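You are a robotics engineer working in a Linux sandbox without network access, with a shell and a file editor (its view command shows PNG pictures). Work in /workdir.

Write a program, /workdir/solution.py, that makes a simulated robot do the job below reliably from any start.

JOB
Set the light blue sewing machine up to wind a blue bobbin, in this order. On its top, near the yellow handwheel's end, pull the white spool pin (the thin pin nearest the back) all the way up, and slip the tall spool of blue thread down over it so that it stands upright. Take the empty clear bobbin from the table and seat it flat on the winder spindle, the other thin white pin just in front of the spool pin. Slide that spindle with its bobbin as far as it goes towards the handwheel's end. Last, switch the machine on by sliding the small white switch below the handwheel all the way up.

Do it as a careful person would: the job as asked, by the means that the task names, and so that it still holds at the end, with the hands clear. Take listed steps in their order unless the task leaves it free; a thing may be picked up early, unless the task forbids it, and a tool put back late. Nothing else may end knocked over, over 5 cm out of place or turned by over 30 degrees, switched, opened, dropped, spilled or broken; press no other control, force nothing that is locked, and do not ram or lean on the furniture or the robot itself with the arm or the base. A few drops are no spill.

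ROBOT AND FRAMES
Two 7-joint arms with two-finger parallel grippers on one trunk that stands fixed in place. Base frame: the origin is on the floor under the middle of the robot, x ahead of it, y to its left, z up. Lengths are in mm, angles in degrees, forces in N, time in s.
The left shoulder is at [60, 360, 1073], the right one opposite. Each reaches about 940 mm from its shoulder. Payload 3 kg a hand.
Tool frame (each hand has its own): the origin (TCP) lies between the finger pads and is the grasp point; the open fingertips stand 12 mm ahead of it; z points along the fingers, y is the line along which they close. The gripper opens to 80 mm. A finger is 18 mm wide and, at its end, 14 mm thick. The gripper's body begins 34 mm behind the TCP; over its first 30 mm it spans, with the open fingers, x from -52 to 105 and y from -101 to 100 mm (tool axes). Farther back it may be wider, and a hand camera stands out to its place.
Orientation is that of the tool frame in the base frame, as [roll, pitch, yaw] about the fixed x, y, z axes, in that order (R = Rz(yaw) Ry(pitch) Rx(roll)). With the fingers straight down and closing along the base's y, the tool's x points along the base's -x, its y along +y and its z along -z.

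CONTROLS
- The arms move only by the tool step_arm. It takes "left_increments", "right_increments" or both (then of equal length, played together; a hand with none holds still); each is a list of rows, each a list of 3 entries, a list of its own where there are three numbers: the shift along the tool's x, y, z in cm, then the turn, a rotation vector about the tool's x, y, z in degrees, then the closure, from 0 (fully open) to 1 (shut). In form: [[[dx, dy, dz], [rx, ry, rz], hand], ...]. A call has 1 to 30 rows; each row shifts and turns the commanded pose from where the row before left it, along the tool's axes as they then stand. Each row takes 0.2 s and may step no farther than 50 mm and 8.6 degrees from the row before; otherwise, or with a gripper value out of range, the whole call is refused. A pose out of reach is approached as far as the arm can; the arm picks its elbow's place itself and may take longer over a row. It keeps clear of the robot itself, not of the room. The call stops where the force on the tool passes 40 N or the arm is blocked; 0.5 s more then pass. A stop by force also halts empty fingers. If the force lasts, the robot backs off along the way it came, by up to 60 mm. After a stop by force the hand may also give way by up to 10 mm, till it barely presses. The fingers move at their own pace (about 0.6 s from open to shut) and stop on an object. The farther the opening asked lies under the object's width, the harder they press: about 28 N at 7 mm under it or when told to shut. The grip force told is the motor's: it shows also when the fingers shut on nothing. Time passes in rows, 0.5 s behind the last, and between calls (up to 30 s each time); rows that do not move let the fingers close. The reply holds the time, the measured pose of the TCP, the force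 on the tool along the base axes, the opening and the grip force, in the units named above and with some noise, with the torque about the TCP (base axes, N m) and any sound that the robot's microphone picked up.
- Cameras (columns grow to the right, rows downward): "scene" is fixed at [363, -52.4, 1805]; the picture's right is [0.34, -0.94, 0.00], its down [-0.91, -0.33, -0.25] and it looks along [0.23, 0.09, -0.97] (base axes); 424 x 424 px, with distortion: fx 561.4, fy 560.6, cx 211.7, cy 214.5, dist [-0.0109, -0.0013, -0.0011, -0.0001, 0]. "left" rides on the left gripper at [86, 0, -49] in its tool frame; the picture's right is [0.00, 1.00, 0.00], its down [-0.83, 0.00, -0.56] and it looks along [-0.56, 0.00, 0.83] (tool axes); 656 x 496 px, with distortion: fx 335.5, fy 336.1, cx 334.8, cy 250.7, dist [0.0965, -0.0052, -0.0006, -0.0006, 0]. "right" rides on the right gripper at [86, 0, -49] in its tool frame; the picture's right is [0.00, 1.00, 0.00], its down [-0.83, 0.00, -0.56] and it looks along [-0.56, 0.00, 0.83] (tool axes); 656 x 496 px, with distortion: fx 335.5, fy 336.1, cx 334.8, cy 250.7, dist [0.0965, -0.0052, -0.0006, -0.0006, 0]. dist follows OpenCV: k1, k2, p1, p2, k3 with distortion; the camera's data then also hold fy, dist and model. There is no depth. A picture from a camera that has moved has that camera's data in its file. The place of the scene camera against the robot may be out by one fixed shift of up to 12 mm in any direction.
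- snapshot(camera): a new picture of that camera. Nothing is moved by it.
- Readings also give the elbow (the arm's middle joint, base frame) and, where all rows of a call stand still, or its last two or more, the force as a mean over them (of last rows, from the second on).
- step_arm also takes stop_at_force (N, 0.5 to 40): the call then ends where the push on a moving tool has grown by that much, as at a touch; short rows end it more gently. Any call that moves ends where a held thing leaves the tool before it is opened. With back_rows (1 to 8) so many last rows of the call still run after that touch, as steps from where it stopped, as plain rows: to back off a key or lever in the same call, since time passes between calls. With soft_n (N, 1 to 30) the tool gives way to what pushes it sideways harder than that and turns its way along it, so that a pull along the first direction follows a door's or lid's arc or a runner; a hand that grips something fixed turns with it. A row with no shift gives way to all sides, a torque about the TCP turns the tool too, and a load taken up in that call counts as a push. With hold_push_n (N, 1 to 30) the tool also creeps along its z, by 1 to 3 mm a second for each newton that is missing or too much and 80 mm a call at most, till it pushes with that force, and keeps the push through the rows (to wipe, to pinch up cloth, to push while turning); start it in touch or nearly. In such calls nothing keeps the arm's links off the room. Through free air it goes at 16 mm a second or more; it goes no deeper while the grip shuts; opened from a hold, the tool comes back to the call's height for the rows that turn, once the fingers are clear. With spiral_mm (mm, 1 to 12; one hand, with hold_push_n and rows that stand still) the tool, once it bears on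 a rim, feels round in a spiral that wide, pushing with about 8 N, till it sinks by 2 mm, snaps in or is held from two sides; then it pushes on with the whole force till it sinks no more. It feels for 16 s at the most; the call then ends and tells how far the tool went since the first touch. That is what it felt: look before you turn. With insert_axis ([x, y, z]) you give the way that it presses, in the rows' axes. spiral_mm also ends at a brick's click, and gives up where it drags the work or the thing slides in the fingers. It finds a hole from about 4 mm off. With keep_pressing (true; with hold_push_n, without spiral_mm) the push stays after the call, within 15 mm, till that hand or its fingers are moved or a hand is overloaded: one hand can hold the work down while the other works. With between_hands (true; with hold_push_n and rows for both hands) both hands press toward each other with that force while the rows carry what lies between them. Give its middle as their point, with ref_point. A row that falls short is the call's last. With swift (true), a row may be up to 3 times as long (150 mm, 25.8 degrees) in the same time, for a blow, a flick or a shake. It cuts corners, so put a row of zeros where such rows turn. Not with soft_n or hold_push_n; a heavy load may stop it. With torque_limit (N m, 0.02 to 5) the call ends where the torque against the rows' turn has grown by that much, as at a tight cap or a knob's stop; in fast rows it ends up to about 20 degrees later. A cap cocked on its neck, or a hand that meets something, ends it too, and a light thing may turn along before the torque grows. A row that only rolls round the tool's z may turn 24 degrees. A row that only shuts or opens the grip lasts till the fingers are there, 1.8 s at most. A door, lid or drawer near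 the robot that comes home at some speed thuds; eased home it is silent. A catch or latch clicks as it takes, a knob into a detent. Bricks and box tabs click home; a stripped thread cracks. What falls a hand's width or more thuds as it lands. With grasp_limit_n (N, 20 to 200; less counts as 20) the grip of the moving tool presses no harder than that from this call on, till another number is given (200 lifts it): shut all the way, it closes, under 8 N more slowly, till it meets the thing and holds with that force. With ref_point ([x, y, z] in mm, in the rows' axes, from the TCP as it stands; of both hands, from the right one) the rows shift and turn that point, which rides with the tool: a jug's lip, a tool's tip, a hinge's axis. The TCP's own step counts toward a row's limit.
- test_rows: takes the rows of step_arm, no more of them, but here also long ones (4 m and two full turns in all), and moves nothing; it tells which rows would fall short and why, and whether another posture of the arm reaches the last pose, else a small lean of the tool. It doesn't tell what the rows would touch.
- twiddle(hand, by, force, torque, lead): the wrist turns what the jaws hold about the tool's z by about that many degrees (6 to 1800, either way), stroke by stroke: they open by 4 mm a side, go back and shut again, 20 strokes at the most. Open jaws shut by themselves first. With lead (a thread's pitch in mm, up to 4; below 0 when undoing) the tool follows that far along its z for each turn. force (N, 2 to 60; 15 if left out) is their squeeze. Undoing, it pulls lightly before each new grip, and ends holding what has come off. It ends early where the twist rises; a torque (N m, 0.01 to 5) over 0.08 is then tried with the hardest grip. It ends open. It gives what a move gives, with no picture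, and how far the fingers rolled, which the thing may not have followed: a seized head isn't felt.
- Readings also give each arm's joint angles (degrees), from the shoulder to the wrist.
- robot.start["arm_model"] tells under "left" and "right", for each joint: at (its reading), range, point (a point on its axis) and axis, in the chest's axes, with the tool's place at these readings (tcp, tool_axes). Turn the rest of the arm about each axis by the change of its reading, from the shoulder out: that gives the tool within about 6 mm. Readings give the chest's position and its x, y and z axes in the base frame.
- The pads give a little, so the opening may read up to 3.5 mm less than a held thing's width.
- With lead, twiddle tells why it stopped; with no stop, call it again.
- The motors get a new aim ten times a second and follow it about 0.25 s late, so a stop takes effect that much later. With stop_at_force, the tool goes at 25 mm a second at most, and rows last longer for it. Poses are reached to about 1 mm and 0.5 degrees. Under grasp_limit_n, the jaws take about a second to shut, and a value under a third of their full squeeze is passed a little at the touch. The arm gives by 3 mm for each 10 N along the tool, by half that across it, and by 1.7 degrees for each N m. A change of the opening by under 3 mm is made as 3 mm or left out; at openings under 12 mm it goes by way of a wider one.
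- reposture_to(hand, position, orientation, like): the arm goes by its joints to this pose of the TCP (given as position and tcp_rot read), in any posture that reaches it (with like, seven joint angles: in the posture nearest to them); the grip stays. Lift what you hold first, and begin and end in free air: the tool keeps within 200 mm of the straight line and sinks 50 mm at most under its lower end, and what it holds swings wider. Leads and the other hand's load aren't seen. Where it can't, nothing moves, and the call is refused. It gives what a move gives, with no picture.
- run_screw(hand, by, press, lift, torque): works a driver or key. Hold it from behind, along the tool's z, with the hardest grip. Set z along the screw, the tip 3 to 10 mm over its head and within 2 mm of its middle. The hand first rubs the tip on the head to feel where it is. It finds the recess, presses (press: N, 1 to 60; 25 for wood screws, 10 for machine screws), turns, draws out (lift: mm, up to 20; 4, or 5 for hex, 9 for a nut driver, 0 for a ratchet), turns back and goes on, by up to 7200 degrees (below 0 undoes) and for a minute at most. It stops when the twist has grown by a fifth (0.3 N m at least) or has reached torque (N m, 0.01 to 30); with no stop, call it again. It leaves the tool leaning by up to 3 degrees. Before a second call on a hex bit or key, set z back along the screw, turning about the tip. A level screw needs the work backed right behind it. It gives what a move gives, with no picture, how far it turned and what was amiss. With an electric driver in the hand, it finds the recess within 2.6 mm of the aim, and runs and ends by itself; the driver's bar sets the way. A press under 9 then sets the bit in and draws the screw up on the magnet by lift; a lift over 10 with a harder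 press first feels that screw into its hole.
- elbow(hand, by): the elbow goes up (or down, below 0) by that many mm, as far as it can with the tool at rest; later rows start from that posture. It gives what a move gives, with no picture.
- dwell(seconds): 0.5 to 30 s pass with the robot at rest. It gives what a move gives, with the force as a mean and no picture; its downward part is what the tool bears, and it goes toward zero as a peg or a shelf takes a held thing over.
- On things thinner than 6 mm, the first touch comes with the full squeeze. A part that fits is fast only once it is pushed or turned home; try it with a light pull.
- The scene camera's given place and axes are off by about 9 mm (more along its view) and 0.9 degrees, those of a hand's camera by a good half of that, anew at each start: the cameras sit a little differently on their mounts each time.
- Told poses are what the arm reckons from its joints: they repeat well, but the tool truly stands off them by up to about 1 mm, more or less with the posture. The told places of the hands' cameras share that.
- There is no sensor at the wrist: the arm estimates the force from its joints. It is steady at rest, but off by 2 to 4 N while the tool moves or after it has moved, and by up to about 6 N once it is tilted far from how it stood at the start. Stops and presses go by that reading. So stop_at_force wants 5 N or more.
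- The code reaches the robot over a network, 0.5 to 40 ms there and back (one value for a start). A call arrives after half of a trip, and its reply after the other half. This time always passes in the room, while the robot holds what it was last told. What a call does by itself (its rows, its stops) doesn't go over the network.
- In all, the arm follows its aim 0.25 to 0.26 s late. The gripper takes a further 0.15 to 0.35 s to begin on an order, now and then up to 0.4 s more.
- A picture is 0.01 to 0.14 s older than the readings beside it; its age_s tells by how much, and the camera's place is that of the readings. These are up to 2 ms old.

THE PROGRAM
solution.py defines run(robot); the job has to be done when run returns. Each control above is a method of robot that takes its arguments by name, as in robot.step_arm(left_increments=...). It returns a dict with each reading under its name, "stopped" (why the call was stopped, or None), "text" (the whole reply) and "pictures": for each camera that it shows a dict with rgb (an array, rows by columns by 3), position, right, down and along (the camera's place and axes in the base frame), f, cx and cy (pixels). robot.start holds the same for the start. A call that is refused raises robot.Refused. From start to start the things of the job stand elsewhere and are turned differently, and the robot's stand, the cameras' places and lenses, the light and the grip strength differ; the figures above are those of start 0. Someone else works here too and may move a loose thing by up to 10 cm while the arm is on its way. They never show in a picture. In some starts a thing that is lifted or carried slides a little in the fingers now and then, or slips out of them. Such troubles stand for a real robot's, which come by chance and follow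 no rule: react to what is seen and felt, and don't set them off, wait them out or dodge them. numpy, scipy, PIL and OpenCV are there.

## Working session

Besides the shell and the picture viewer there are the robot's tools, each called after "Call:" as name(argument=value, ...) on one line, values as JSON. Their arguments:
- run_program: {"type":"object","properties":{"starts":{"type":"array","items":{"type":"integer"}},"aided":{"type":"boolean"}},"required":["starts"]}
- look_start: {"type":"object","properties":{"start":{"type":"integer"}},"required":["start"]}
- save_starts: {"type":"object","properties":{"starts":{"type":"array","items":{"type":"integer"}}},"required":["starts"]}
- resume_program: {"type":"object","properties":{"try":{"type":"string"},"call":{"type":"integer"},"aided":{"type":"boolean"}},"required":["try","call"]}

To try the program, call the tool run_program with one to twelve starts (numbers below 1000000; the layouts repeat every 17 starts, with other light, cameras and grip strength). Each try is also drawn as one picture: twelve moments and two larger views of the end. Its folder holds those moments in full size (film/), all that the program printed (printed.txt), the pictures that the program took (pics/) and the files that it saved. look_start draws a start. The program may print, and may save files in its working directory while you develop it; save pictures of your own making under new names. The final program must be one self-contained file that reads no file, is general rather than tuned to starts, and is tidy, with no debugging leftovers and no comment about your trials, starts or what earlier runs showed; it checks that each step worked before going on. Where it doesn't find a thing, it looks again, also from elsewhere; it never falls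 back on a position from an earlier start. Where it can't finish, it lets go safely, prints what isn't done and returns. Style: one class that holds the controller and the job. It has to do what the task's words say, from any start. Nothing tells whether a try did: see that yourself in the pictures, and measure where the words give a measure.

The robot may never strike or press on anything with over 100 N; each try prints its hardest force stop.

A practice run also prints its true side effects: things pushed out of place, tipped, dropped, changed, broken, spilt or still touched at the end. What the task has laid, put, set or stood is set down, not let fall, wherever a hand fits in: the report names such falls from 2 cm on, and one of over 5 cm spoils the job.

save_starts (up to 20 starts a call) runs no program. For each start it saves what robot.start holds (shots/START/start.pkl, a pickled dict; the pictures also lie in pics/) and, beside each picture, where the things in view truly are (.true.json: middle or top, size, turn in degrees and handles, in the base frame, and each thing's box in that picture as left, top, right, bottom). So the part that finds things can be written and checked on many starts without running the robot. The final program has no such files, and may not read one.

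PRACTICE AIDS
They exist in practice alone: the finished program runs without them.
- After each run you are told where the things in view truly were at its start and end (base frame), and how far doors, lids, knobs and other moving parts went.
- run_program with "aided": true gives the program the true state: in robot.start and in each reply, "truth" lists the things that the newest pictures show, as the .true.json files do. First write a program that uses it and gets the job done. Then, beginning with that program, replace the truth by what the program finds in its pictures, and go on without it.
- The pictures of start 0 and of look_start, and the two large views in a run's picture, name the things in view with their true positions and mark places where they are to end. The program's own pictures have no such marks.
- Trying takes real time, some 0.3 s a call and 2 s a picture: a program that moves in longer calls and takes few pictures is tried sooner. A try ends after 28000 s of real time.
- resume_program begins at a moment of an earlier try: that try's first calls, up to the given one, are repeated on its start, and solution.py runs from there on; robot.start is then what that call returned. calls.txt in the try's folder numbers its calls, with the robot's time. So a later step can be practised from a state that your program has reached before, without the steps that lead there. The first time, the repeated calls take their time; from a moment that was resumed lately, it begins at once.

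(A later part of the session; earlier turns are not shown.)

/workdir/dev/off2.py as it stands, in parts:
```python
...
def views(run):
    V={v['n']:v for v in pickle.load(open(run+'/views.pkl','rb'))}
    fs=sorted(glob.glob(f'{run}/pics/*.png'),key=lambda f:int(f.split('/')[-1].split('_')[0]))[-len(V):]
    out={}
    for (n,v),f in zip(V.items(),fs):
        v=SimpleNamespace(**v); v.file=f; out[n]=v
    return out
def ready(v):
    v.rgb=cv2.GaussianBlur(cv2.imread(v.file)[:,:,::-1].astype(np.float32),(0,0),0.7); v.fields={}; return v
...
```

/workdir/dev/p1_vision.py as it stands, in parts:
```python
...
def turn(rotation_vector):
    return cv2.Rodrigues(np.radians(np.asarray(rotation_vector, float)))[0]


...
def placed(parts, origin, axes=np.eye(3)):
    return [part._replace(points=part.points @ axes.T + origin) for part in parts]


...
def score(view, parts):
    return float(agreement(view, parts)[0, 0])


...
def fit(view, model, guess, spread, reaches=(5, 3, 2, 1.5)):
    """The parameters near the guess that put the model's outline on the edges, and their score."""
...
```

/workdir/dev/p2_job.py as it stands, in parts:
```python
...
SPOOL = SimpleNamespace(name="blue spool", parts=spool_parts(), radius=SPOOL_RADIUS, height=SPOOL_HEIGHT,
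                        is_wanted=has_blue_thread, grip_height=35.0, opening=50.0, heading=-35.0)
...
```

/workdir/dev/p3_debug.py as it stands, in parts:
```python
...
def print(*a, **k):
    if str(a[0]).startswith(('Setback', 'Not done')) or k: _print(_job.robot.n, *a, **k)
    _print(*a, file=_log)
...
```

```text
truly, at the start (base frame, mm): spool pin middle [650.0, -117.0, 978.0], slid to -0.0 (shut 0.0, open 32.0); thread spool middle [635.0, 150.0, 772.0], turned 180.0 degrees; spool pin seat top [650.0, -117.0, 986.0], turned 180.0 degrees; empty bobbin middle [765.0, 199.0, 756.0], turned 158.0 degrees; winder spindle seat top [630.0, -94.0, 990.0], turned 180.0 degrees; power switch middle [587.0, -59.0, 853.0], slid to -0.0 (shut 0.0, open 10.0); winder spindle middle [630.0, -94.0, 995.0], turned to -0.0 degrees (shut 0.0, open 360.0); handwheel middle [580.0, -87.0, 940.0], turned to -0.0 degrees (shut 0.0, open 360.0); stitch dial middle [726.0, -31.0, 947.0], turned to 40.0 degrees (shut 0.0, open 280.0); tension dial middle [783.0, -46.0, 954.0], turned to 80.0 degrees (shut 0.0, open 160.0); thread spool middle [575.0, 190.0, 772.0], turned 180.0 degrees; sewing machine middle [727.0, -87.0, 875.0], turned 180.0 degrees; presser foot lever middle [799.0, -159.0, 885.0], turned to -0.0 degrees (shut 0.0, open 55.0); reverse lever middle [644.0, -37.0, 851.0], slid to -0.0 (shut 0.0, open 12.0)
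truly, at the end (base frame, mm): spool pin middle [650.0, -117.0, 1010.0], slid to 32.0 (shut 0.0, open 32.0); thread spool middle [650.0, -118.0, 1008.0], turned 167.0 degrees; spool pin seat top [650.0, -117.0, 986.0], turned 180.0 degrees; empty bobbin middle [624.0, -94.0, 996.0], turned 158.0 degrees; winder spindle seat top [624.0, -94.0, 990.0], turned 180.0 degrees; power switch middle [587.0, -59.0, 863.0], slid to 10.0 (shut 0.0, open 10.0); winder spindle middle [624.0, -94.0, 995.0], turned to -9.1 degrees (shut 0.0, open 360.0); handwheel middle [580.0, -87.0, 940.0], turned to -0.0 degrees (shut 0.0, open 360.0); button dish middle [340.0, 390.0, 760.0], turned 180.0 degrees
truly, parts that move: spool pin slides from 0 (shut) to 32 (open) mm: -0 at the start, -0 to 32 on the way, 32 at the end; power switch slides from 0 (shut) to 10 (open) mm: -0 at the start, -0 to 10 on the way, 10 at the end; winder spindle turns from 0 (shut) to 360 (open) degrees: -0 at the start, -9.2 to -0 on the way, -9.1 at the end; handwheel turns from 0 (shut) to 360 (open) degrees: -0 at the start, -0 to -0 on the way, -0 at the end; stitch dial turns from 0 (shut) to 280 (open) degrees: 40 at the start, 40 to 40 on the way, 40 at the end; tension dial turns from 0 (shut) to 160 (open) degrees: 80 at the start, 80 to 80 on the way, 80 at the end; presser foot lever turns from 0 (shut) to 55 (open) degrees: -0 at the start, -0 to -0 on the way, -0 at the end; reverse lever slides from 0 (shut) to 12 (open) mm: -0 at the start, -0 to -0 on the way, -0 at the end
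78 Setback: the empty bobbin is no longer where it was

start 10: the program ran to its end; ended at 216 s after 167 calls; force stops 0; side effects: none; picture: runs/011_start10/film.png
truly, at the start (base frame, mm): spool pin middle [650.0, -167.0, 978.0], slid to -0.0 (shut 0.0, open 32.0); thread spool middle [635.0, 100.0, 772.0], turned -180.0 degrees; spool pin seat top [650.0, -167.0, 986.0], turned -180.0 degrees; empty bobbin middle [773.0, 131.0, 756.0], turned -98.0 degrees; winder spindle seat top [630.0, -144.0, 990.0], turned -180.0 degrees; power switch middle [587.0, -109.0, 853.0], slid to -0.0 (shut 0.0, open 10.0); winder spindle middle [630.0, -144.0, 995.0], turned to -0.0 degrees (shut 0.0, open 360.0); handwheel middle [580.0, -137.0, 940.0], turned to -0.0 degrees (shut 0.0, open 360.0); stitch dial middle [726.0, -80.0, 947.0], turned to 40.0 degrees (shut 0.0, open 280.0); sewing machine middle [727.0, -137.0, 875.0], turned -180.0 degrees; tension dial middle [783.0, -96.0, 954.0], turned to 80.0 degrees (shut 0.0, open 160.0); presser foot lever middle [799.0, -209.0, 885.0], turned to -0.0 degrees (shut 0.0, open 55.0); reverse lever middle [645.0, -87.0, 851.0], slid to -0.0 (shut 0.0, open 12.0); power plug middle [580.0, -157.0, 802.0], turned -90.0 degrees; pedal plug middle [582.0, -115.0, 809.0], turned -90.0 degrees; presser foot middle [800.0, -162.0, 843.0], slid to -0.0 (shut 0.0, open 8.0)
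truly, at the end (base frame, mm): thread spool middle [650.0, -167.0, 1008.0], turned 155.0 degrees; spool pin seat top [650.0, -167.0, 986.0], turned -180.0 degrees; empty bobbin middle [624.0, -143.0, 996.0], turned 82.0 degrees; winder spindle seat top [624.0, -144.0, 990.0], turned -180.0 degrees; power switch middle [587.0, -109.0, 863.0], slid to 10.0 (shut 0.0, open 10.0); winder spindle middle [624.0, -144.0, 995.0], turned to -7.2 degrees (shut 0.0, open 360.0); handwheel middle [580.0, -137.0, 940.0], turned to 0.0 degrees (shut 0.0, open 360.0); button dish middle [340.0, 340.0, 760.0], turned -180.0 degrees
truly, parts that move: spool pin slides from 0 (shut) to 32 (open) mm: -0 at the start, -0 to 32 on the way, 32 at the end; power switch slides from 0 (shut) to 10 (open) mm: -0 at the start, -0 to 10 on the way, 10 at the end; winder spindle turns from 0 (shut) to 360 (open) degrees: -0 at the start, -8.7 to -0 on the way, -7.2 at the end; handwheel turns from 0 (shut) to 360 (open) degrees: -0 at the start, -0 to -0 on the way, 0 at the end; stitch dial turns from 0 (shut) to 280 (open) degrees: 40 at the start, 40 to 40 on the way, 40 at the end; tension dial turns from 0 (shut) to 160 (open) degrees: 80 at the start, 80 to 80 on the way, 80 at the end; presser foot lever turns from 0 (shut) to 55 (open) degrees: -0 at the start, -0 to -0 on the way, -0 at the end; reverse lever slides from 0 (shut) to 12 (open) mm: -0 at the start, -0 to -0 on the way, -0 at the end
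85 Setback: the empty bobbin slipped out

start 12: the program ran to its end; ended at 189 s after 149 calls; force stops 0; side effects: none; picture: runs/011_start12/film.png
truly, at the start (base frame, mm): spool pin middle [650.0, -117.0, 978.0], slid to -0.0 (shut 0.0, open 32.0); thread spool middle [651.0, 145.0, 772.0], turned 153.0 degrees; spool pin seat top [650.0, -117.0, 986.0], turned 180.0 degrees; empty bobbin middle [755.0, 200.0, 756.0], turned 180.0 degrees; winder spindle seat top [630.0, -94.0, 990.0], turned 180.0 degrees; power switch middle [587.0, -59.0, 853.0], slid to -0.0 (shut 0.0, open 10.0); winder spindle middle [630.0, -94.0, 995.0], turned to -0.0 degrees (shut 0.0, open 360.0); handwheel middle [580.0, -87.0, 940.0], turned to -0.0 degrees (shut 0.0, open 360.0); stitch dial middle [726.0, -31.0, 947.0], turned to 40.0 degrees (shut 0.0, open 280.0); tension dial middle [783.0, -46.0, 954.0], turned to 80.0 degrees (shut 0.0, open 160.0); presser foot lever middle [799.0, -159.0, 885.0], turned to -0.0 degrees (shut 0.0, open 55.0); sewing machine middle [727.0, -87.0, 875.0], turned 180.0 degrees; presser foot middle [800.0, -112.0, 843.0], slid to -0.0 (shut 0.0, open 8.0); reverse lever middle [644.0, -37.0, 851.0], slid to -0.0 (shut 0.0, open 12.0); power plug middle [580.0, -107.0, 802.0], turned -90.0 degrees; pedal plug middle [582.0, -65.0, 809.0], turned -90.0 degrees
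truly, at the end (base frame, mm): spool pin middle [650.0, -117.0, 1010.0], slid to 32.0 (shut 0.0, open 32.0); thread spool middle [649.0, -118.0, 1008.0], turned 124.0 degrees; spool pin seat top [650.0, -117.0, 986.0], turned 180.0 degrees; empty bobbin middle [624.0, -95.0, 996.0], turned 147.0 degrees; winder spindle seat top [624.0, -94.0, 990.0], turned 180.0 degrees; power switch middle [587.0, -59.0, 863.0], slid to 10.0 (shut 0.0, open 10.0); winder spindle middle [624.0, -94.0, 995.0], turned to -2.2 degrees (shut 0.0, open 360.0); handwheel middle [580.0, -87.0, 940.0], turned to -0.0 degrees (shut 0.0, open 360.0); button dish middle [340.0, 390.0, 760.0], turned 180.0 degrees
truly, parts that move: spool pin slides from 0 (shut) to 32 (open) mm: -0 at the start, -0 to 32 on the way, 32 at the end; power switch slides from 0 (shut) to 10 (open) mm: -0 at the start, -0 to 10 on the way, 10 at the end; winder spindle turns from 0 (shut) to 360 (open) degrees: -0 at the start, -2.9 to -0 on the way, -2.2 at the end; handwheel turns from 0 (shut) to 360 (open) degrees: -0 at the start, -0 to -0 on the way, -0 at the end; stitch dial turns from 0 (shut) to 280 (open) degrees: 40 at the start, 40 to 40 on the way, 40 at the end; tension dial turns from 0 (shut) to 160 (open) degrees: 80 at the start, 80 to 80 on the way, 80 at the end; presser foot lever turns from 0 (shut) to 55 (open) degrees: -0 at the start, -0 to -0 on the way, -0 at the end; presser foot slides from 0 (shut) to 8 (open) mm: -0 at the start, -0 to -0 on the way, -0 at the end

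start 13: the program ran to its end; ended at 290 s after 192 calls; force stops 0; side effects: power switch was not taken as far as it goes; picture: runs/011_start13/film.png
truly, at the start (base frame, mm): spool pin middle [650.0, -217.0, 978.0], slid to -0.0 (shut 0.0, open 32.0); thread spool middle [628.0, 70.0, 772.0], turned 57.0 degrees; spool pin seat top [650.0, -217.0, 986.0], turned -180.0 degrees; empty bobbin middle [775.0, 85.0, 756.0], turned 36.0 degrees; winder spindle seat top [630.0, -194.0, 990.0], turned -180.0 degrees; power switch middle [587.0, -159.0, 853.0], slid to -0.0 (shut 0.0, open 10.0); winder spindle middle [630.0, -194.0, 995.0], turned to -0.0 degrees (shut 0.0, open 360.0); handwheel middle [580.0, -187.0, 940.0], turned to -0.0 degrees (shut 0.0, open 360.0); stitch dial middle [726.0, -130.0, 947.0], turned to 40.0 degrees (shut 0.0, open 280.0); sewing machine middle [727.0, -187.0, 875.0], turned -180.0 degrees; thread spool middle [575.0, 90.0, 772.0], turned 180.0 degrees; tension dial middle [783.0, -146.0, 954.0], turned to 80.0 degrees (shut 0.0, open 160.0); reverse lever middle [645.0, -137.0, 851.0], slid to -0.0 (shut 0.0, open 12.0); power plug middle [580.0, -207.0, 802.0], turned -90.0 degrees; pedal tread middle [509.0, -33.0, 772.0], turned to -0.0 degrees (shut 0.0, open 7.0); presser foot lever middle [799.0, -259.0, 885.0], turned to -0.0 degrees (shut 0.0, open 55.0)
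truly, at the end (base frame, mm): thread spool middle [649.0, -218.0, 1008.0], turned 100.0 degrees; spool pin seat top [650.0, -217.0, 986.0], turned -180.0 degrees; empty bobbin middle [894.0, -109.0, 756.0], turned 83.0 degrees; winder spindle seat top [630.0, -194.0, 990.0], turned -180.0 degrees; power switch middle [587.0, -160.0, 853.0], slid to -0.0 (shut 0.0, open 10.0); winder spindle middle [630.0, -194.0, 995.0], turned to -287.3 degrees (shut 0.0, open 360.0); handwheel middle [580.0, -188.0, 940.0], turned to 0.0 degrees (shut 0.0, open 360.0); stitch dial middle [726.0, -131.0, 947.0], turned to 40.0 degrees (shut 0.0, open 280.0); power plug middle [580.0, -208.0, 802.0], turned -90.0 degrees; sewing machine middle [727.0, -187.0, 875.0], turned -180.0 degrees
truly, parts that move: spool pin slides from 0 (shut) to 32 (open) mm: -0 at the start, -0 to 32 on the way, 32 at the end; power switch slides from 0 (shut) to 10 (open) mm: -0 at the start, -0 to -0 on the way, -0 at the end; winder spindle turns from 0 (shut) to 360 (open) degrees: -0 at the start, -287.3 to -0 on the way, -287.3 at the end; handwheel turns from 0 (shut) to 360 (open) degrees: -0 at the start, -0 to -0 on the way, 0 at the end; stitch dial turns from 0 (shut) to 280 (open) degrees: 40 at the start, 40 to 40 on the way, 40 at the end; tension dial turns from 0 (shut) to 160 (open) degrees: 80 at the start, 80 to 80 on the way, 80 at the end; reverse lever slides from 0 (shut) to 12 (open) mm: -0 at the start, -0 to -0 on the way, -0 at the end; pedal tread turns from 0 (shut) to 7 (open) degrees: -0 at the start, -0 to -0 on the way, -0 at the end
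85 Setback: the empty bobbin slipped out
106 Setback: the empty bobbin is no longer where it was
127 Setback: the empty bobbin is no longer where it was
148 Setback: the empty bobbin is no longer where it was
169 Setback: the left arm can't reach its aim
190 Setback: the empty bobbin is no longer where it was
192 Not done: the bobbin isn't on the spindle; the spindle isn't slid over; the machine isn't switched on

start 14: the program ran to its end; ended at 128 s after 91 calls; force stops 0; side effects: spool blue is still touched; power switch was not taken as far as it goes; picture: runs/011_start14/film.png
truly, at the start (base frame, mm): spool pin middle [650.0, -167.0, 978.0], slid to -0.0 (shut 0.0, open 32.0); thread spool middle [635.0, 100.0, 772.0], turned -180.0 degrees; spool pin seat top [650.0, -167.0, 986.0], turned -180.0 degrees; empty bobbin middle [763.0, 130.0, 756.0], turned 142.0 degrees; winder spindle seat top [630.0, -144.0, 990.0], turned -180.0 degrees; power switch middle [587.0, -109.0, 853.0], slid to -0.0 (shut 0.0, open 10.0); winder spindle middle [630.0, -144.0, 995.0], turned to -0.0 degrees (shut 0.0, open 360.0); handwheel middle [580.0, -137.0, 940.0], turned to -0.0 degrees (shut 0.0, open 360.0); stitch dial middle [726.0, -80.0, 947.0], turned to 40.0 degrees (shut 0.0, open 280.0); tension dial middle [783.0, -96.0, 954.0], turned to 80.0 degrees (shut 0.0, open 160.0); power plug middle [580.0, -157.0, 802.0], turned -90.0 degrees; sewing machine middle [727.0, -137.0, 875.0], turned -180.0 degrees; pedal plug middle [582.0, -115.0, 809.0], turned -90.0 degrees; reverse lever middle [645.0, -87.0, 851.0], slid to -0.0 (shut 0.0, open 12.0); pedal cord middle [466.0, -178.0, 753.0]; thread spool middle [575.0, 140.0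, 772.0], turned 180.0 degrees
truly, at the end (base frame, mm): spool pin middle [650.0, -167.0, 1010.0], slid to 32.0 (shut 0.0, open 32.0); thread spool middle [431.0, 359.0, 1162.0], turned -157.0 degrees; spool pin seat top [650.0, -167.0, 986.0], turned -180.0 degrees; empty bobbin middle [763.0, 130.0, 756.0], turned 142.0 degrees; winder spindle seat top [630.0, -144.0, 990.0], turned -180.0 degrees; power switch middle [587.0, -109.0, 853.0], slid to -0.0 (shut 0.0, open 10.0); winder spindle middle [630.0, -144.0, 995.0], turned to -0.0 degrees (shut 0.0, open 360.0); handwheel middle [580.0, -137.0, 940.0], turned to 0.0 degrees (shut 0.0, open 360.0); button dish middle [340.0, 340.0, 760.0], turned -180.0 degrees
truly, parts that move: spool pin slides from 0 (shut) to 32 (open) mm: -0 at the start, -0 to 32 on the way, 32 at the end; power switch slides from 0 (shut) to 10 (open) mm: -0 at the start, -0 to -0 on the way, -0 at the end; winder spindle turns from 0 (shut) to 360 (open) degrees: -0 at the start, -0 to -0 on the way, -0 at the end; handwheel turns from 0 (shut) to 360 (open) degrees: -0 at the start, -0 to -0 on the way, 0 at the end; stitch dial turns from 0 (shut) to 280 (open) degrees: 40 at the start, 40 to 40 on the way, 40 at the end; tension dial turns from 0 (shut) to 160 (open) degrees: 80 at the start, 80 to 80 on the way, 80 at the end; reverse lever slides from 0 (shut) to 12 (open) mm: -0 at the start, -0 to -0 on the way, -0 at the end; presser foot lever turns from 0 (shut) to 55 (open) degrees: -0 at the start, -0 to -0 on the way, -0 at the end
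52 Setback: the blue spool isn't seen in the hand
59 Setback: the blue spool isn't seen in the hand
67 Setback: the blue spool isn't seen in the hand
75 Setback: the blue spool isn't seen in the hand
83 Setback: the blue spool isn't seen in the hand
89 Setback: the blue spool isn't seen in the hand
91 Not done: the spool isn't on its pin; the bobbin isn't on the spindle; the spindle isn't slid over; the machine isn't switched on

start 15: the program ran to its end; ended at 260 s after 164 calls; force stops 0; side effects: spool blue tipped; power switch was not taken as far as it goes; picture: runs/011_start15/film.png
truly, at the start (base frame, mm): spool pin middle [650.0, -167.0, 978.0], slid to -0.0 (shut 0.0, open 32.0); thread spool middle [655.0, 115.0, 772.0], turned 156.0 degrees; spool pin seat top [650.0, -167.0, 986.0], turned -180.0 degrees; empty bobbin middle [735.0, 130.0, 756.0], turned 90.0 degrees; winder spindle seat top [630.0, -144.0, 990.0], turned -180.0 degrees; power switch middle [587.0, -109.0, 853.0], slid to -0.0 (shut 0.0, open 10.0); winder spindle middle [630.0, -144.0, 995.0], turned to -0.0 degrees (shut 0.0, open 360.0); handwheel middle [580.0, -137.0, 940.0], turned to -0.0 degrees (shut 0.0, open 360.0); stitch dial middle [726.0, -80.0, 947.0], turned to 40.0 degrees (shut 0.0, open 280.0); tension dial middle [783.0, -96.0, 954.0], turned to 80.0 degrees (shut 0.0, open 160.0); thread spool middle [575.0, 140.0, 772.0], turned 180.0 degrees; reverse lever middle [645.0, -87.0, 851.0], slid to -0.0 (shut 0.0, open 12.0); thread spool middle [700.0, 75.0, 772.0], turned -180.0 degrees; sewing machine middle [727.0, -137.0, 875.0], turned -180.0 degrees; pedal tread middle [509.0, 17.0, 772.0], turned to -0.0 degrees (shut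 0.0, open 7.0); foot pedal middle [506.0, 13.0, 761.0], turned 147.0 degrees
truly, at the end (base frame, mm): spool pin middle [650.0, -167.0, 1010.0], slid to 32.0 (shut 0.0, open 32.0); thread spool middle [681.0, 135.0, 762.0], turned 131.0 degrees; spool pin seat top [650.0, -167.0, 986.0], turned -180.0 degrees; empty bobbin middle [735.0, 130.0, 756.0], turned 90.0 degrees; winder spindle seat top [630.0, -144.0, 990.0], turned -180.0 degrees; power switch middle [587.0, -109.0, 853.0], slid to -0.0 (shut 0.0, open 10.0); winder spindle middle [630.0, -144.0, 995.0], turned to -0.0 degrees (shut 0.0, open 360.0); handwheel middle [580.0, -137.0, 940.0], turned to 0.0 degrees (shut 0.0, open 360.0); button dish middle [340.0, 340.0, 760.0], turned -180.0 degrees
truly, parts that move: spool pin slides from 0 (shut) to 32 (open) mm: -0 at the start, -0 to 32 on the way, 32 at the end; power switch slides from 0 (shut) to 10 (open) mm: -0 at the start, -0 to -0 on the way, -0 at the end; winder spindle turns from 0 (shut) to 360 (open) degrees: -0 at the start, -0 to -0 on the way, -0 at the end; handwheel turns from 0 (shut) to 360 (open) degrees: -0 at the start, -0 to -0 on the way, 0 at the end; stitch dial turns from 0 (shut) to 280 (open) degrees: 40 at the start, 40 to 40 on the way, 40 at the end; tension dial turns from 0 (shut) to 160 (open) degrees: 80 at the start, 80 to 80 on the way, 80 at the end; reverse lever slides from 0 (shut) to 12 (open) mm: -0 at the start, -0 to -0 on the way, -0 at the end; pedal tread turns from 0 (shut) to 7 (open) degrees: -0 at the start, -0 to -0 on the way, -0 at the end
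46 Setback: the blue spool slipped out
70 Setback: the blue spool wasn't found
93 Setback: the blue spool wasn't found
116 Setback: the blue spool wasn't found
139 Setback: the blue spool wasn't found
162 Setback: the blue spool wasn't found
164 Not done: the spool isn't on its pin; the bobbin isn't on the spindle; the spindle isn't slid over; the machine isn't switched on

start 16: the program ran to its end; ended at 107 s after 87 calls; force stops 0; side effects: spool pin was not taken as far as it goes; power switch was not taken as far as it goes; picture: runs/011_start16/film.png
truly, at the start (base frame, mm): spool pin middle [650.0, -117.0, 978.0], slid to -0.0 (shut 0.0, open 32.0); thread spool middle [635.0, 150.0, 772.0], turned 180.0 degrees; spool pin seat top [650.0, -117.0, 986.0], turned 180.0 degrees; empty bobbin middle [740.0, 214.0, 756.0], turned 42.0 degrees; winder spindle seat top [630.0, -94.0, 990.0], turned 180.0 degrees; power switch middle [587.0, -59.0, 853.0], slid to -0.0 (shut 0.0, open 10.0); winder spindle middle [630.0, -94.0, 995.0], turned to -0.0 degrees (shut 0.0, open 360.0); handwheel middle [580.0, -87.0, 940.0], turned to -0.0 degrees (shut 0.0, open 360.0); stitch dial middle [726.0, -31.0, 947.0], turned to 40.0 degrees (shut 0.0, open 280.0); tension dial middle [783.0, -46.0, 954.0], turned to 80.0 degrees (shut 0.0, open 160.0); sewing machine middle [727.0, -87.0, 875.0], turned 180.0 degrees; presser foot lever middle [799.0, -159.0, 885.0], turned to -0.0 degrees (shut 0.0, open 55.0); reverse lever middle [644.0, -37.0, 851.0], slid to -0.0 (shut 0.0, open 12.0); power plug middle [580.0, -107.0, 802.0], turned -90.0 degrees; pedal plug middle [582.0, -65.0, 809.0], turned -90.0 degrees; presser foot middle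 [800.0, -112.0, 843.0], slid to -0.0 (shut 0.0, open 8.0)
truly, at the end (base frame, mm): spool pin middle [650.0, -117.0, 978.0], slid to -0.0 (shut 0.0, open 32.0); thread spool middle [635.0, 150.0, 772.0], turned 180.0 degrees; spool pin seat top [650.0, -117.0, 986.0], turned 180.0 degrees; empty bobbin middle [740.0, 214.0, 756.0], turned 42.0 degrees; winder spindle seat top [630.0, -94.0, 990.0], turned 180.0 degrees; power switch middle [587.0, -59.0, 853.0], slid to -0.0 (shut 0.0, open 10.0); winder spindle middle [630.0, -94.0, 995.0], turned to -0.0 degrees (shut 0.0, open 360.0); handwheel middle [580.0, -87.0, 940.0], turned to -0.0 degrees (shut 0.0, open 360.0); lid middle [310.0, 570.0, 844.0], turned 100.0 degrees; button dish middle [340.0, 390.0, 760.0], turned 180.0 degrees; denim patch middle [527.0, 346.0, 751.0], its own corners [[599.0, 418.0, 751.0], [482.0, 432.0, 753.0], [458.0, 277.0, 751.0], [575.0, 262.0, 751.0]], 100% lying open
truly, parts that move: spool pin slides from 0 (shut) to 32 (open) mm: -0 at the start, -0 to -0 on the way, -0 at the end; power switch slides from 0 (shut) to 10 (open) mm: -0 at the start, -0 to -0 on the way, -0 at the end; winder spindle turns from 0 (shut) to 360 (open) degrees: -0 at the start, -0 to -0 on the way, -0 at the end; handwheel turns from 0 (shut) to 360 (open) degrees: -0 at the start, -0 to -0 on the way, -0 at the end; stitch dial turns from 0 (shut) to 280 (open) degrees: 40 at the start, 40 to 40 on the way, 40 at the end; tension dial turns from 0 (shut) to 160 (open) degrees: 80 at the start, 80 to 80 on the way, 80 at the end; presser foot lever turns from 0 (shut) to 55 (open) degrees: -0 at the start, -0 to -0 on the way, -0 at the end; reverse lever slides from 0 (shut) to 12 (open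) mm: -0 at the start, -0 to -0 on the way, -0 at the end
19 Setback: the fingers didn't close on the spool pin
31 Setback: the fingers didn't close on the spool pin
44 Setback: the fingers didn't close on the spool pin
58 Setback: the fingers didn't close on the spool pin
70 Setback: the fingers didn't close on the spool pin
84 Setback: the fingers didn't close on the spool pin
87 Not done: the spool pin isn't up; the spool isn't on its pin; the bobbin isn't on the spindle; the spindle isn't slid over; the machine isn't switched on

start 26: the program ran to its end; ended at 208 s after 155 calls; force stops 0; side effects: none; picture: runs/011_start26/film.png
truly, at the start (base frame, mm): spool pin middle [650.0, -167.0, 978.0], slid to -0.0 (shut 0.0, open 32.0); thread spool middle [635.0, 100.0, 772.0], turned -180.0 degrees; spool pin seat top [650.0, -167.0, 986.0], turned -180.0 degrees; empty bobbin middle [767.0, 130.0, 756.0], turned -74.0 degrees; winder spindle seat top [630.0, -144.0, 990.0], turned -180.0 degrees; power switch middle [587.0, -109.0, 853.0], slid to -0.0 (shut 0.0, open 10.0); winder spindle middle [630.0, -144.0, 995.0], turned to -0.0 degrees (shut 0.0, open 360.0); handwheel middle [580.0, -137.0, 940.0], turned to -0.0 degrees (shut 0.0, open 360.0); stitch dial middle [726.0, -80.0, 947.0], turned to 40.0 degrees (shut 0.0, open 280.0); thread spool middle [575.0, 140.0, 772.0], turned 180.0 degrees; tension dial middle [783.0, -96.0, 954.0], turned to 80.0 degrees (shut 0.0, open 160.0); reverse lever middle [645.0, -87.0, 851.0], slid to -0.0 (shut 0.0, open 12.0); pedal tread middle [509.0, 17.0, 772.0], turned to -0.0 degrees (shut 0.0, open 7.0); sewing machine middle [727.0, -137.0, 875.0], turned -180.0 degrees
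truly, at the end (base frame, mm): thread spool middle [649.0, -167.0, 1008.0], turned -139.0 degrees; spool pin seat top [650.0, -167.0, 986.0], turned -180.0 degrees; empty bobbin middle [624.0, -144.0, 996.0], turned -3.0 degrees; winder spindle seat top [624.0, -144.0, 990.0], turned -180.0 degrees; power switch middle [587.0, -109.0, 863.0], slid to 10.0 (shut 0.0, open 10.0); winder spindle middle [624.0, -144.0, 995.0], turned to -8.6 degrees (shut 0.0, open 360.0); handwheel middle [580.0, -137.0, 940.0], turned to -0.0 degrees (shut 0.0, open 360.0); button dish middle [340.0, 340.0, 760.0], turned -180.0 degrees
truly, parts that move: spool pin slides from 0 (shut) to 32 (open) mm: -0 at the start, -0 to 32 on the way, 31.9 at the end; power switch slides from 0 (shut) to 10 (open) mm: -0 at the start, -0 to 10 on the way, 10 at the end; winder spindle turns from 0 (shut) to 360 (open) degrees: -0 at the start, -8.7 to 1.3 on the way, -8.6 at the end; handwheel turns from 0 (shut) to 360 (open) degrees: -0 at the start, -0 to -0 on the way, -0 at the end; stitch dial turns from 0 (shut) to 280 (open) degrees: 40 at the start, 40 to 40 on the way, 40 at the end; tension dial turns from 0 (shut) to 160 (open) degrees: 80 at the start, 80 to 80 on the way, 80 at the end; reverse lever slides from 0 (shut) to 12 (open) mm: -0 at the start, -0 to -0 on the way, -0 at the end; pedal tread turns from 0 (shut) to 7 (open) degrees: -0 at the start, -0 to -0 on the way, -0 at the end
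36 Setback: the blue spool is no longer where it was

start 28: the program ran to its end; ended at 214 s after 134 calls; force stops 5, the hardest at 40 N; side effects: power switch was not taken as far as it goes; picture: runs/011_start28/film.png
truly, at the start (base frame, mm): spool pin middle [700.0, -117.0, 978.0], slid to -0.0 (shut 0.0, open 32.0); thread spool middle [675.0, 148.0, 772.0], turned 102.0 degrees; spool pin seat top [700.0, -117.0, 986.0], turned 180.0 degrees; empty bobbin middle [811.0, 205.0, 756.0], turned -19.0 degrees; winder spindle seat top [680.0, -94.0, 990.0], turned 180.0 degrees; power switch middle [637.0, -59.0, 853.0], slid to -0.0 (shut 0.0, open 10.0); winder spindle middle [680.0, -94.0, 995.0], turned to -0.0 degrees (shut 0.0, open 360.0); handwheel middle [630.0, -87.0, 940.0], turned to -0.0 degrees (shut 0.0, open 360.0); stitch dial middle [776.0, -31.0, 947.0], turned to 40.0 degrees (shut 0.0, open 280.0)
truly, at the end (base frame, mm): thread spool middle [700.0, -117.0, 1008.0], turned 75.0 degrees; spool pin seat top [700.0, -117.0, 986.0], turned 180.0 degrees; empty bobbin middle [641.0, -19.0, 756.0], turned 96.0 degrees; winder spindle seat top [680.0, -94.0, 990.0], turned 180.0 degrees; power switch middle [637.0, -59.0, 853.0], slid to -0.0 (shut 0.0, open 10.0); winder spindle middle [680.0, -94.0, 995.0], turned to -0.0 degrees (shut 0.0, open 360.0); handwheel middle [630.0, -87.0, 940.0], turned to -0.0 degrees (shut 0.0, open 360.0); button dish middle [390.0, 390.0, 760.0], turned 180.0 degrees; pincushion middle [365.0, 245.0, 770.0], turned 180.0 degrees
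truly, parts that move: spool pin slides from 0 (shut) to 32 (open) mm: -0 at the start, -0 to 32 on the way, 32 at the end; power switch slides from 0 (shut) to 10 (open) mm: -0 at the start, -0 to -0 on the way, -0 at the end; winder spindle turns from 0 (shut) to 360 (open) degrees: -0 at the start, -0 to -0 on the way, -0 at the end; handwheel turns from 0 (shut) to 360 (open) degrees: -0 at the start, -0 to -0 on the way, -0 at the end; stitch dial turns from 0 (shut) to 280 (open) degrees: 40 at the start, 40 to 40 on the way, 40 at the end; tension dial turns from 0 (shut) to 160 (open) degrees: 80 at the start, 80 to 80 on the way, 80 at the end; reverse lever slides from 0 (shut) to 12 (open) mm: -0 at the start, -0 to -0 on the way, -0 at the end; presser foot lever turns from 0 (shut) to 55 (open) degrees: -0 at the start, -0 to -0 on the way, -0 at the end
82 Setback: the empty bobbin slipped out
92 Setback: the left arm was stopped: stopped in row 4 (left hand): the force on the tool passed its limit at 40 N (the readings are from after the stop); the commanded pose is now the measured one
102 Setback: the left arm was stopped: stopped in row 4 (left hand): the force on the tool passed its limit at 40 N (the readings are from after the stop); the commanded pose is now the measured one
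112 Setback: the left arm was stopped: stopped in row 4 (left hand): the force on the tool passed its limit at 40 N (the readings are from after the stop); the commanded pose is now the measured one
122 Setback: the left arm was stopped: stopped in row 4 (left hand): the force on the tool passed its limit at 40 N (the readings are from after the stop); the commanded pose is now the measured one
132 Setback: the left arm was stopped: stopped in row 4 (left hand): the force on the tool passed its limit at 40 N (the readings are from after the stop); the commanded pose is now the measured one
134 Not done: the bobbin isn't on the spindle; the spindle isn't slid over; the machine isn't switched on
```

```bash
cd /workdir; f(){ echo "=== $1"; awk -v a=$2 -v b=$3 '{ if ($1 ~ /^[0-9]+$/) n=$1; if (n>=a && n<=b) print }' runs/011_start$1/debug.txt | sed -E 's/ +/ /g' | cut -c1-190; }; f 16 17 19; f 7 40 58; f 14 42 53; f 15 42 47; f 13 82 86; f 10 82 86;  f 28 79 93; sed -n '42,52p' runs/011_start7/calls.txt | cut -c1-200
```

```text
=== 16
 18 18.6 feel right [ 630.15 -123.11 1014.08] 8 3 h-15/t0.0 -> False | at [630.3, -122.8, 1014.1] F [-1.4, 1.8, 1.2] gap 19.8 
 19 19.7 open_to right 0.00 -> None | at [630.3, -122.8, 1014.1] F [-1.4, 1.7, 1.3] gap 0.0 
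Setback: the fingers didn't close on the spool pin
=== 7
 42 49.9 feel left [635.28 99.98 792.61] 8 4 h-10/t11.0 -> False | at [635.6, 100.2, 792.6] F [0.5, -1.1, 3.8] gap 50.0 
 43 51.2 feel left [635.28 99.98 784.61] 8 2 h-10/t11.0 -> False | at [635.1, 99.6, 784.6] F [2.1, -0.3, 2.9] gap 50.0 
 44 52.5 open_to left 0.00 -> None | at [635.1, 99.7, 784.7] F [2.1, -0.2, 2.7] gap 25.2 
 fit measure_load pic 50 [ 0.9 -0.06 14.34 0.33 1.26 0.18] 0.20
Setback: the blue spool isn't seen in the hand
 fit measure_load pic 58 [ 1.5 0.06 13.98 0.6 1.34 -0.37] 0.15
Setback: the blue spool isn't seen in the hand
 fit measure_load pic 66 [ 1. 0.08 14.15 0.44 2.57 0.25] 0.17
Setback: the blue spool isn't seen in the hand
=== 14
 42 49.6 feel left [634.84 100.73 791.91] 8 4 h-0/t11.0 -> False | at [634.0, 100.4, 791.2] F [-0.5, -0.9, 2.6] gap 49.9 
 43 51.0 feel left [634.84 100.73 783.91] 8 2 h-0/t11.0 -> False | at [634.9, 100.9, 784.0] F [-0.9, -0.8, 1.8] gap 49.9 
 44 52.1 open_to left 0.00 -> None | at [634.9, 101.0, 784.0] F [-0.8, -0.7, 1.9] gap 25.4 
 fit measure_load pic 52 [ 3.05 0.18 12.34 -0.45 -4.8 0.31] 0.18
Setback: the blue spool isn't seen in the hand
 fit measure_load pic 59 [ 2.98 0.09 12.2 -0.63 -3.04 -0.54] 0.19
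Setback: the blue spool isn't seen in the hand
 fit measure_load pic 67 [ 1.47 0.02 13.88 0.23 1.51 -0. ] 0.15
Setback: the blue spool isn't seen in the hand
 fit measure_load pic 75 [ 4.02 0.13 10.9 -0.66 -2.08 0.42] 0.24
Setback: the blue spool isn't seen in the hand
 fit measure_load pic 83 [ 3.45 -0.05 11.5 -0.35 -1.57 1.22] 0.20
Setback: the blue spool isn't seen in the hand
 fit measure_load pic 89 [ 3.02 -0.13 11.94 -0.01 -3.65 0.89] 0.16
Setback: the blue spool isn't seen in the hand
Not done: the spool isn't on its pin; the bobbin isn't on the spindle; the spindle isn't slid over; the machine isn't switched on
camera errors {'left': (array([ 0.24, 2.74, 1.95, -0.1 , -0.06, 0.47]), array([0.12, 0.06, 0.06, 0.02, 0.04, 0.01])), 'right': (array([-3.69, 0.9 , 10.43, 0.27, 0.02, -0.12]), array([0.21, 0
=== 15
 42 48.9 feel left [655.62 115.87 793.04] 8 4 h-50/t11.0 -> False | at [656.3, 116.3, 792.5] F [-0.4, 2.2, 0.3] gap 50.0 
 43 50.2 feel left [655.62 115.87 785.04] 8 2 h-50/t11.0 -> False | at [655.4, 116.0, 784.9] F [-0.4, 0.1, 0.2] gap 50.0 
 44 51.5 open_to left 0.00 -> None | at [655.4, 116.0, 785.1] F [-0.3, 0.0, 0.3] gap 24.1 
 46 step_arm EVENT None stopped in row 1 (left hand): the held thing left the tool; the commanded pose is now the measured one
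Setback: the blue spool slipped out
 47 54.8 open_to left 8.00 -> None | at [655.8, 115.5, 850.4] F [-0.4, 0.4, -0.2] gap 8.0 
 ! survey blue spool the blue spool wasn't found
Setback: the blue spool wasn't found
 ! survey blue spool the blue spool wasn't found
Setback: the blue spool wasn't found
 ! survey blue spool the blue spool wasn't found
Setback: the blue spool wasn't found
 ! survey blue spool the blue spool wasn't found
Setback: the blue spool wasn't found
 ! survey blue spool the blue spool wasn't found
Setback: the blue spool wasn't found
Not done: the spool isn't on its pin; the bobbin isn't on the spindle; the spindle isn't slid over; the machine isn't switched on
camera errors {'left': (array([-3.43, -0.58, 12.27, -0.06, -0.05, 0.22]), array([0.17, 0.14, 0.19, 0.02, 0.03, 0.08])), 'right': (array([ 4.99, 0.17, 0.18, 0.47, -0.02, -0.31]), array([0.15,
=== 13
 83 106.4 open_to left 0.00 -> None | at [775.5, 84.7, 764.6] F [-1.0, 0.0, 2.1] gap 19.5 
 85 step_arm EVENT thud stopped in row 11 (left hand): the held thing left the tool; the commanded pose is now the measured one
Setback: the empty bobbin slipped out
 86 112.0 open_to left 8.00 -> None | at [773.7, 85.4, 1096.4] F [0.4, 1.0, 0.1] gap 8.1 
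=== 10
 83 101.5 open_to left 0.00 -> None | at [775.4, 131.2, 762.4] F [-1.4, 0.0, 6.6] gap 19.5 
 85 step_arm EVENT thud stopped in row 10 (left hand): the held thing left the tool; the commanded pose is now the measured one
Setback: the empty bobbin slipped out
 86 106.8 open_to left 8.00 -> None | at [773.7, 130.6, 1039.9] F [-0.3, -0.7, 1.4] gap 8.1 
=== 28
 79 102.8 open_to left 0.00 -> None | at [811.5, 205.3, 763.6] F [1.1, 0.1, 1.3] gap 19.5 
 82 step_arm EVENT thud stopped in row 9 (left hand): the held thing left the tool; the commanded pose is now the measured one
Setback: the empty bobbin slipped out
 83 111.0 open_to left 8.00 -> None | at [703.5, -44.5, 1095.0] F [-0.9, -1.1, 0.6] gap 8.0 
 90 123.1 survey empty bobbin -> [[640.9 -18.09 755.52] b(751,125) b(626,190) b(890,321) b(862,22) b(862,323) b(925,334) w(820,140) w(861,26) w(815,80) w(861,319) b(750,125) b(739,321) b(625
 90 123.1 choose_grip empty bobbin [640.9 -18.09 755.52] b(751,125) b(626,190) b(890,321) b(862,22) b(862,323) b(925,334) w(820,140) w(861,26) w(815,80) w(861,319) b(750,125) b(739,321) b(62
 92 step_arm EVENT None stopped in row 4 (left hand): the force on the tool passed its limit at 40 N (the readings are from after the stop); the commanded pose is now the measured one
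Setback: the left arm was stopped: stopped in row 4 (left hand): the force on the tool passed its limit at 40 N (the readings are from after the stop); the commanded pose is now the measured
42 49.9 s step_arm
43 51.2 s step_arm
44 52.5 s step_arm
45 54.3 s step_arm
46 57.0 s step_arm
47 59.2 s step_arm
48 59.9 s step_arm
49 61.0 s dwell
50 61.0 s snapshot
51 61.8 s step_arm
52 65.8 s step_arm
```

```bash
cd /workdir; python3 dev/show.py runs/011_start7 3 420 1.3 r50,328,330 r58,328,330 r66,328,330 runs/011_start14 r52,328,330 r59,328,330 r67,328,330 r75,328,330 r83,328,330 r89,328,330
```

```text
(no output)
```

View /workdir/dev/a.png

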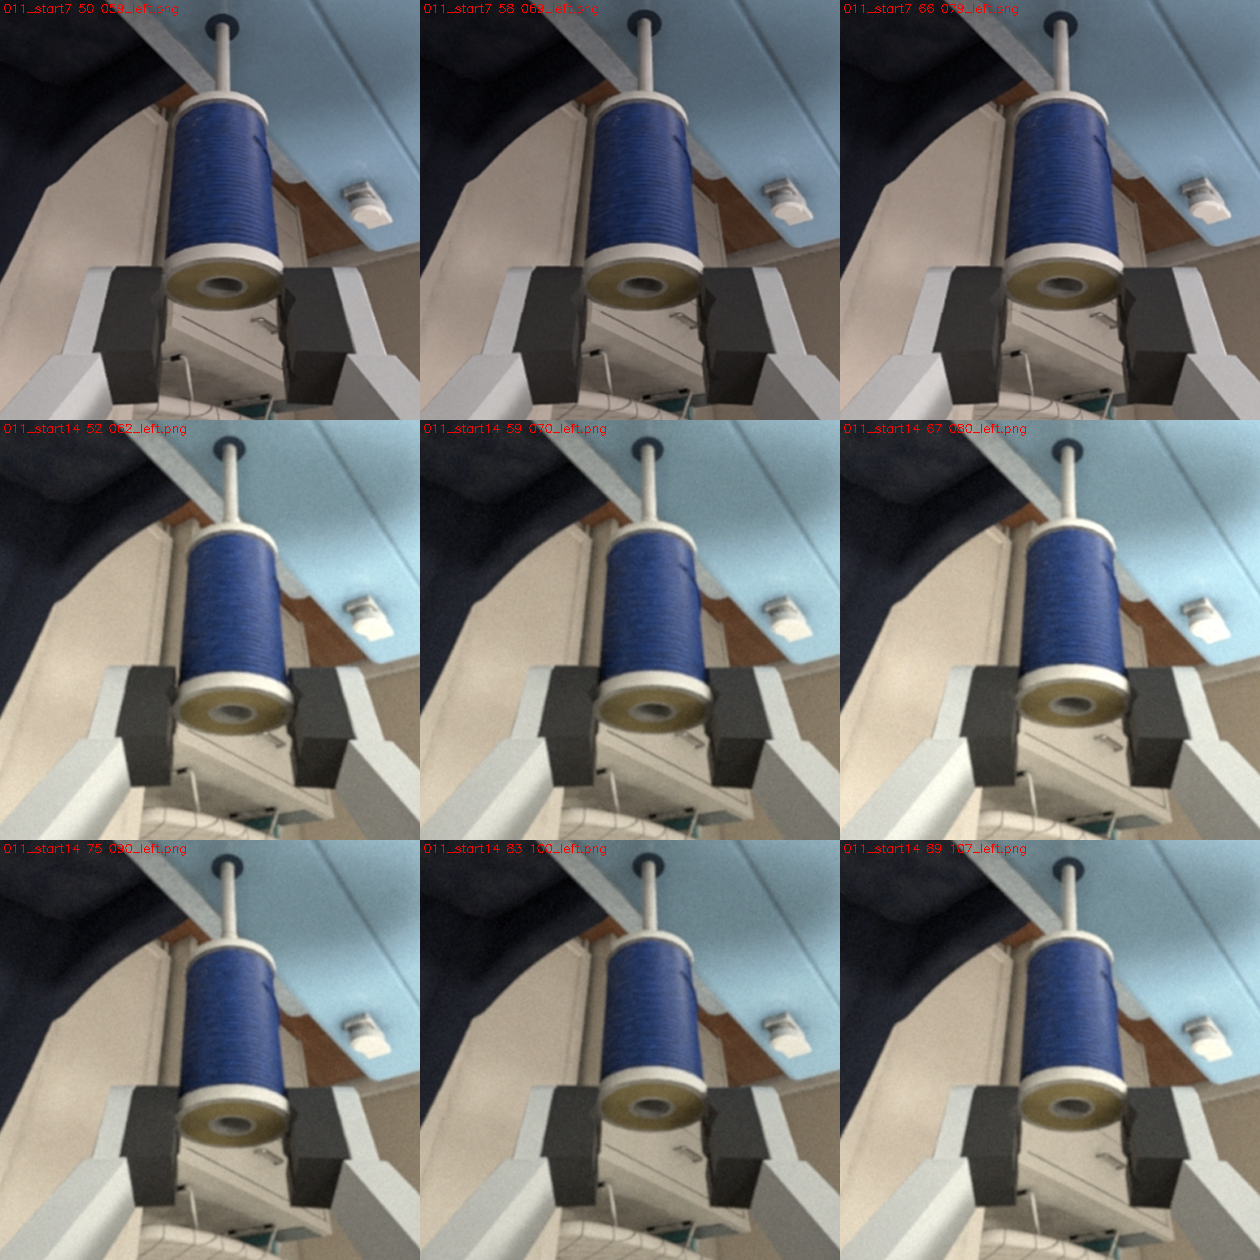

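```bash
cd /workdir; cat > dev/t1.py <<'EOF'
exec(open('dev/off2.py').read())
for run,ns in (('7',(50,58,66)),('14',(52,59,67,75,83,89))):
    V=views('runs/011_start'+run)
    for n in ns:
        v=ready(V[n]); P=np.array(v.state['left_position']); R=Rotation.from_euler('xyz',v.state['left_tcp_rot'],degrees=True).as_matrix()
        model=lambda x:placed(SPOOL.parts,P+x[:3],turn(x[3:]))
        g=max(([0,0,-z,0,0,0] for z in range(0,40)),key=lambda x:score(v,model(np.array(x,float))))
        x,s=fit(v,model,g,[2,2,2,3,3,2],(8,5,3,2,1.5)); print(run,n,x,'%.2f'%s,v.state['left_finger_gap'],v.state['left_grasp_force'])
EOF
python3 dev/t1.py; head -12 runs/011_start16/debug.txt | cut -c1-170; grep -E "choose_grip" runs/011_start{28,13}/debug.txt | sed -E 's/\] .*(\) [0-9]+ ->)/] \1/' | cut -c1-150; grep -h "open_to left 0" runs/011_start*/debug.txt | awk '{printf "%s ", $NF}'; python3 - <<'EOF'
import cv2,numpy as np,glob
ims=[]
for r in ('7','13','15','28'):
    fs=sorted(glob.glob(f'runs/011_start{r}/film/*')); 
    if r=='7': print(fs)
    ims.append(cv2.resize(cv2.imread(fs[-1]),(560,420),interpolation=cv2.INTER_AREA))
V=sorted(glob.glob('runs/011_start16/pics/*right.png'))
ims+= [cv2.resize(cv2.imread(f),(560,420),interpolation=cv2.INTER_AREA) for f in V[2:4]]
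cv2.imwrite('dev/a.png',np.vstack([np.hstack(ims[i:i+2]) for i in (0,2,4)]))
EOF
```

```text
7 50 [ -0.15  -0.2  -32.55  -0.08   1.06  -0.48] 0.75 23.2 22.3
7 58 [ -0.11  -0.1  -32.43  -0.27   0.63  -0.61] 0.73 23.2 21.7
7 66 [  0.42  -0.03 -32.61   0.25   0.35  -0.58] 0.73 23.2 21.7
14 52 [ -0.39   0.63 -26.05   0.99   0.19  -0.97] 0.75 25.0 45.7
14 59 [ -0.24   0.56 -26.55   0.96   0.64   0.52] 0.76 23.8 44.6
14 67 [ -0.25   0.08 -27.7    0.59   1.17  -0.84] 0.79 23.3 45.2
14 75 [  0.08   0.27 -27.97   0.63   0.36   0.41] 0.76 23.3 45.5
14 83 [  0.78  -0.59 -31.86  -0.23  -0.35   0.3 ] 0.75 22.8 45.1
14 89 [  0.23  -0.34 -32.03   0.18   0.2   -0.46] 0.78 22.8 44.8
 10   10.1 search_view view [648.68 -76.19 963.  ] -> True 
 10   10.1 find_machine  -> None 
      fit measure_machine pic 13 [ 631.99 -128.46  999.15   -0.1     0.05   -0.02] 0.72
      fit read_travel pic 13 [0.01] 0.83
 13   13.2 read_travel view  32.00 -> 0.01 
      fit measure_machine pic 17 [ 630.15 -123.11  999.57   -0.08    0.25    0.08] 0.72
 18   18.6 feel right [ 630.15 -123.11 1014.08] 8 3 h-15/t0.0 -> False | at [630.3, -122.8, 1014.1] F [-1.4, 1.8, 1.2] gap 19.8 
 19   19.7 open_to right 0.00 -> None | at [630.3, -122.8, 1014.1] F [-1.4, 1.7, 1.3] gap 0.0 
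Setback: the fingers didn't close on the spool pin
 20   20.8 open_to right 8.00 -> None | at [630.3, -122.8, 1014.1] F [-1.4, 1.8, 1.4] gap 8.0 
      fit measure_machine pic 25 [ 631.85 -128.24  999.47   -0.12    0.04   -0.  ] 0.72
      fit read_travel pic 25 [-0.01] 0.83
runs/011_start28/debug.txt: 32   40.5 choose_grip blue spool [675.51 148.02 771.86] ) 13 -> (-5 13) 
runs/011_start28/debug.txt: 68   87.4 choose_grip empty bobbin [810.98 204.96 755.51] ) 2 -> (5 2) 
runs/011_start28/debug.txt: 90  123.1 choose_grip empty bobbin [640.9  -18.09 755.52] ) 2 -> (-60 2) 
runs/011_start28/debug.txt:100  142.8 choose_grip empty bobbin [640.79 -17.77 755.52] ) 2 -> (-60 2) 
runs/011_start28/debug.txt:110  162.6 choose_grip empty bobbin [641.05 -18.06 755.53] ) 2 -> (-60 2) 
runs/011_start28/debug.txt:120  182.6 choose_grip empty bobbin [641.09 -17.97 755.53] ) 2 -> (-60 2) 
runs/011_start28/debug.txt:130  202.5 choose_grip empty bobbin [641.   -17.71 755.53] ) 2 -> (-60 2) 
runs/011_start13/debug.txt: 34   39.8 choose_grip blue spool [627.9   69.94 771.86] ) 20 -> (-45 20) 
runs/011_start13/debug.txt: 72   89.4 choose_grip empty bobbin [772.81  85.75 756.06] ) 10 -> (-85 10) 
runs/011_start13/debug.txt: 99  136.2 choose_grip empty bobbin [575.6   90.6  756.12] ) 10 -> (-30 10) 
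runs/011_start13/debug.txt:120  171.3 choose_grip empty bobbin [575.55  90.76 756.11] ) 10 -> (10 10) 
runs/011_start13/debug.txt:141  204.0 choose_grip empty bobbin [576.49  91.02 756.09] ) 10 -> (5 10) 
runs/011_start13/debug.txt:168  248.1 choose_grip empty bobbin [ 629.62 -218.01  756.1 ] ) 10 -> (45 44) 
runs/011_start13/debug.txt:183  275.9 choose_grip empty bobbin [575.22  90.58 756.1 ] ) 10 -> (-30 10) 
25.2 19.5 19.2 24.1 19.2 24.7 19.5 25.4 24.1 24.7 19.2 24.4 19.5 23.7 19.2 23.8 19.5 25.2 23.8 19.4 ['runs/011_start7/film/00_0s.png', 'runs/011_start7/film/01_5s.png', 'runs/011_start7/film/02_12s.png', 'runs/011_start7/film/03_17s.png', 'runs/011_start7/film/04_24s.png', 'runs/011_start7/film/05_36s.png', 'runs/011_start7/film/06_43s.png', 'runs/011_start7/film/07_57s.png', 'runs/011_start7/film/08_66s.png', 'runs/011_start7/film/09_72s.png', 'runs/011_start7/film/10_85s.png', 'runs/011_start7/film/11_89s.png']
```

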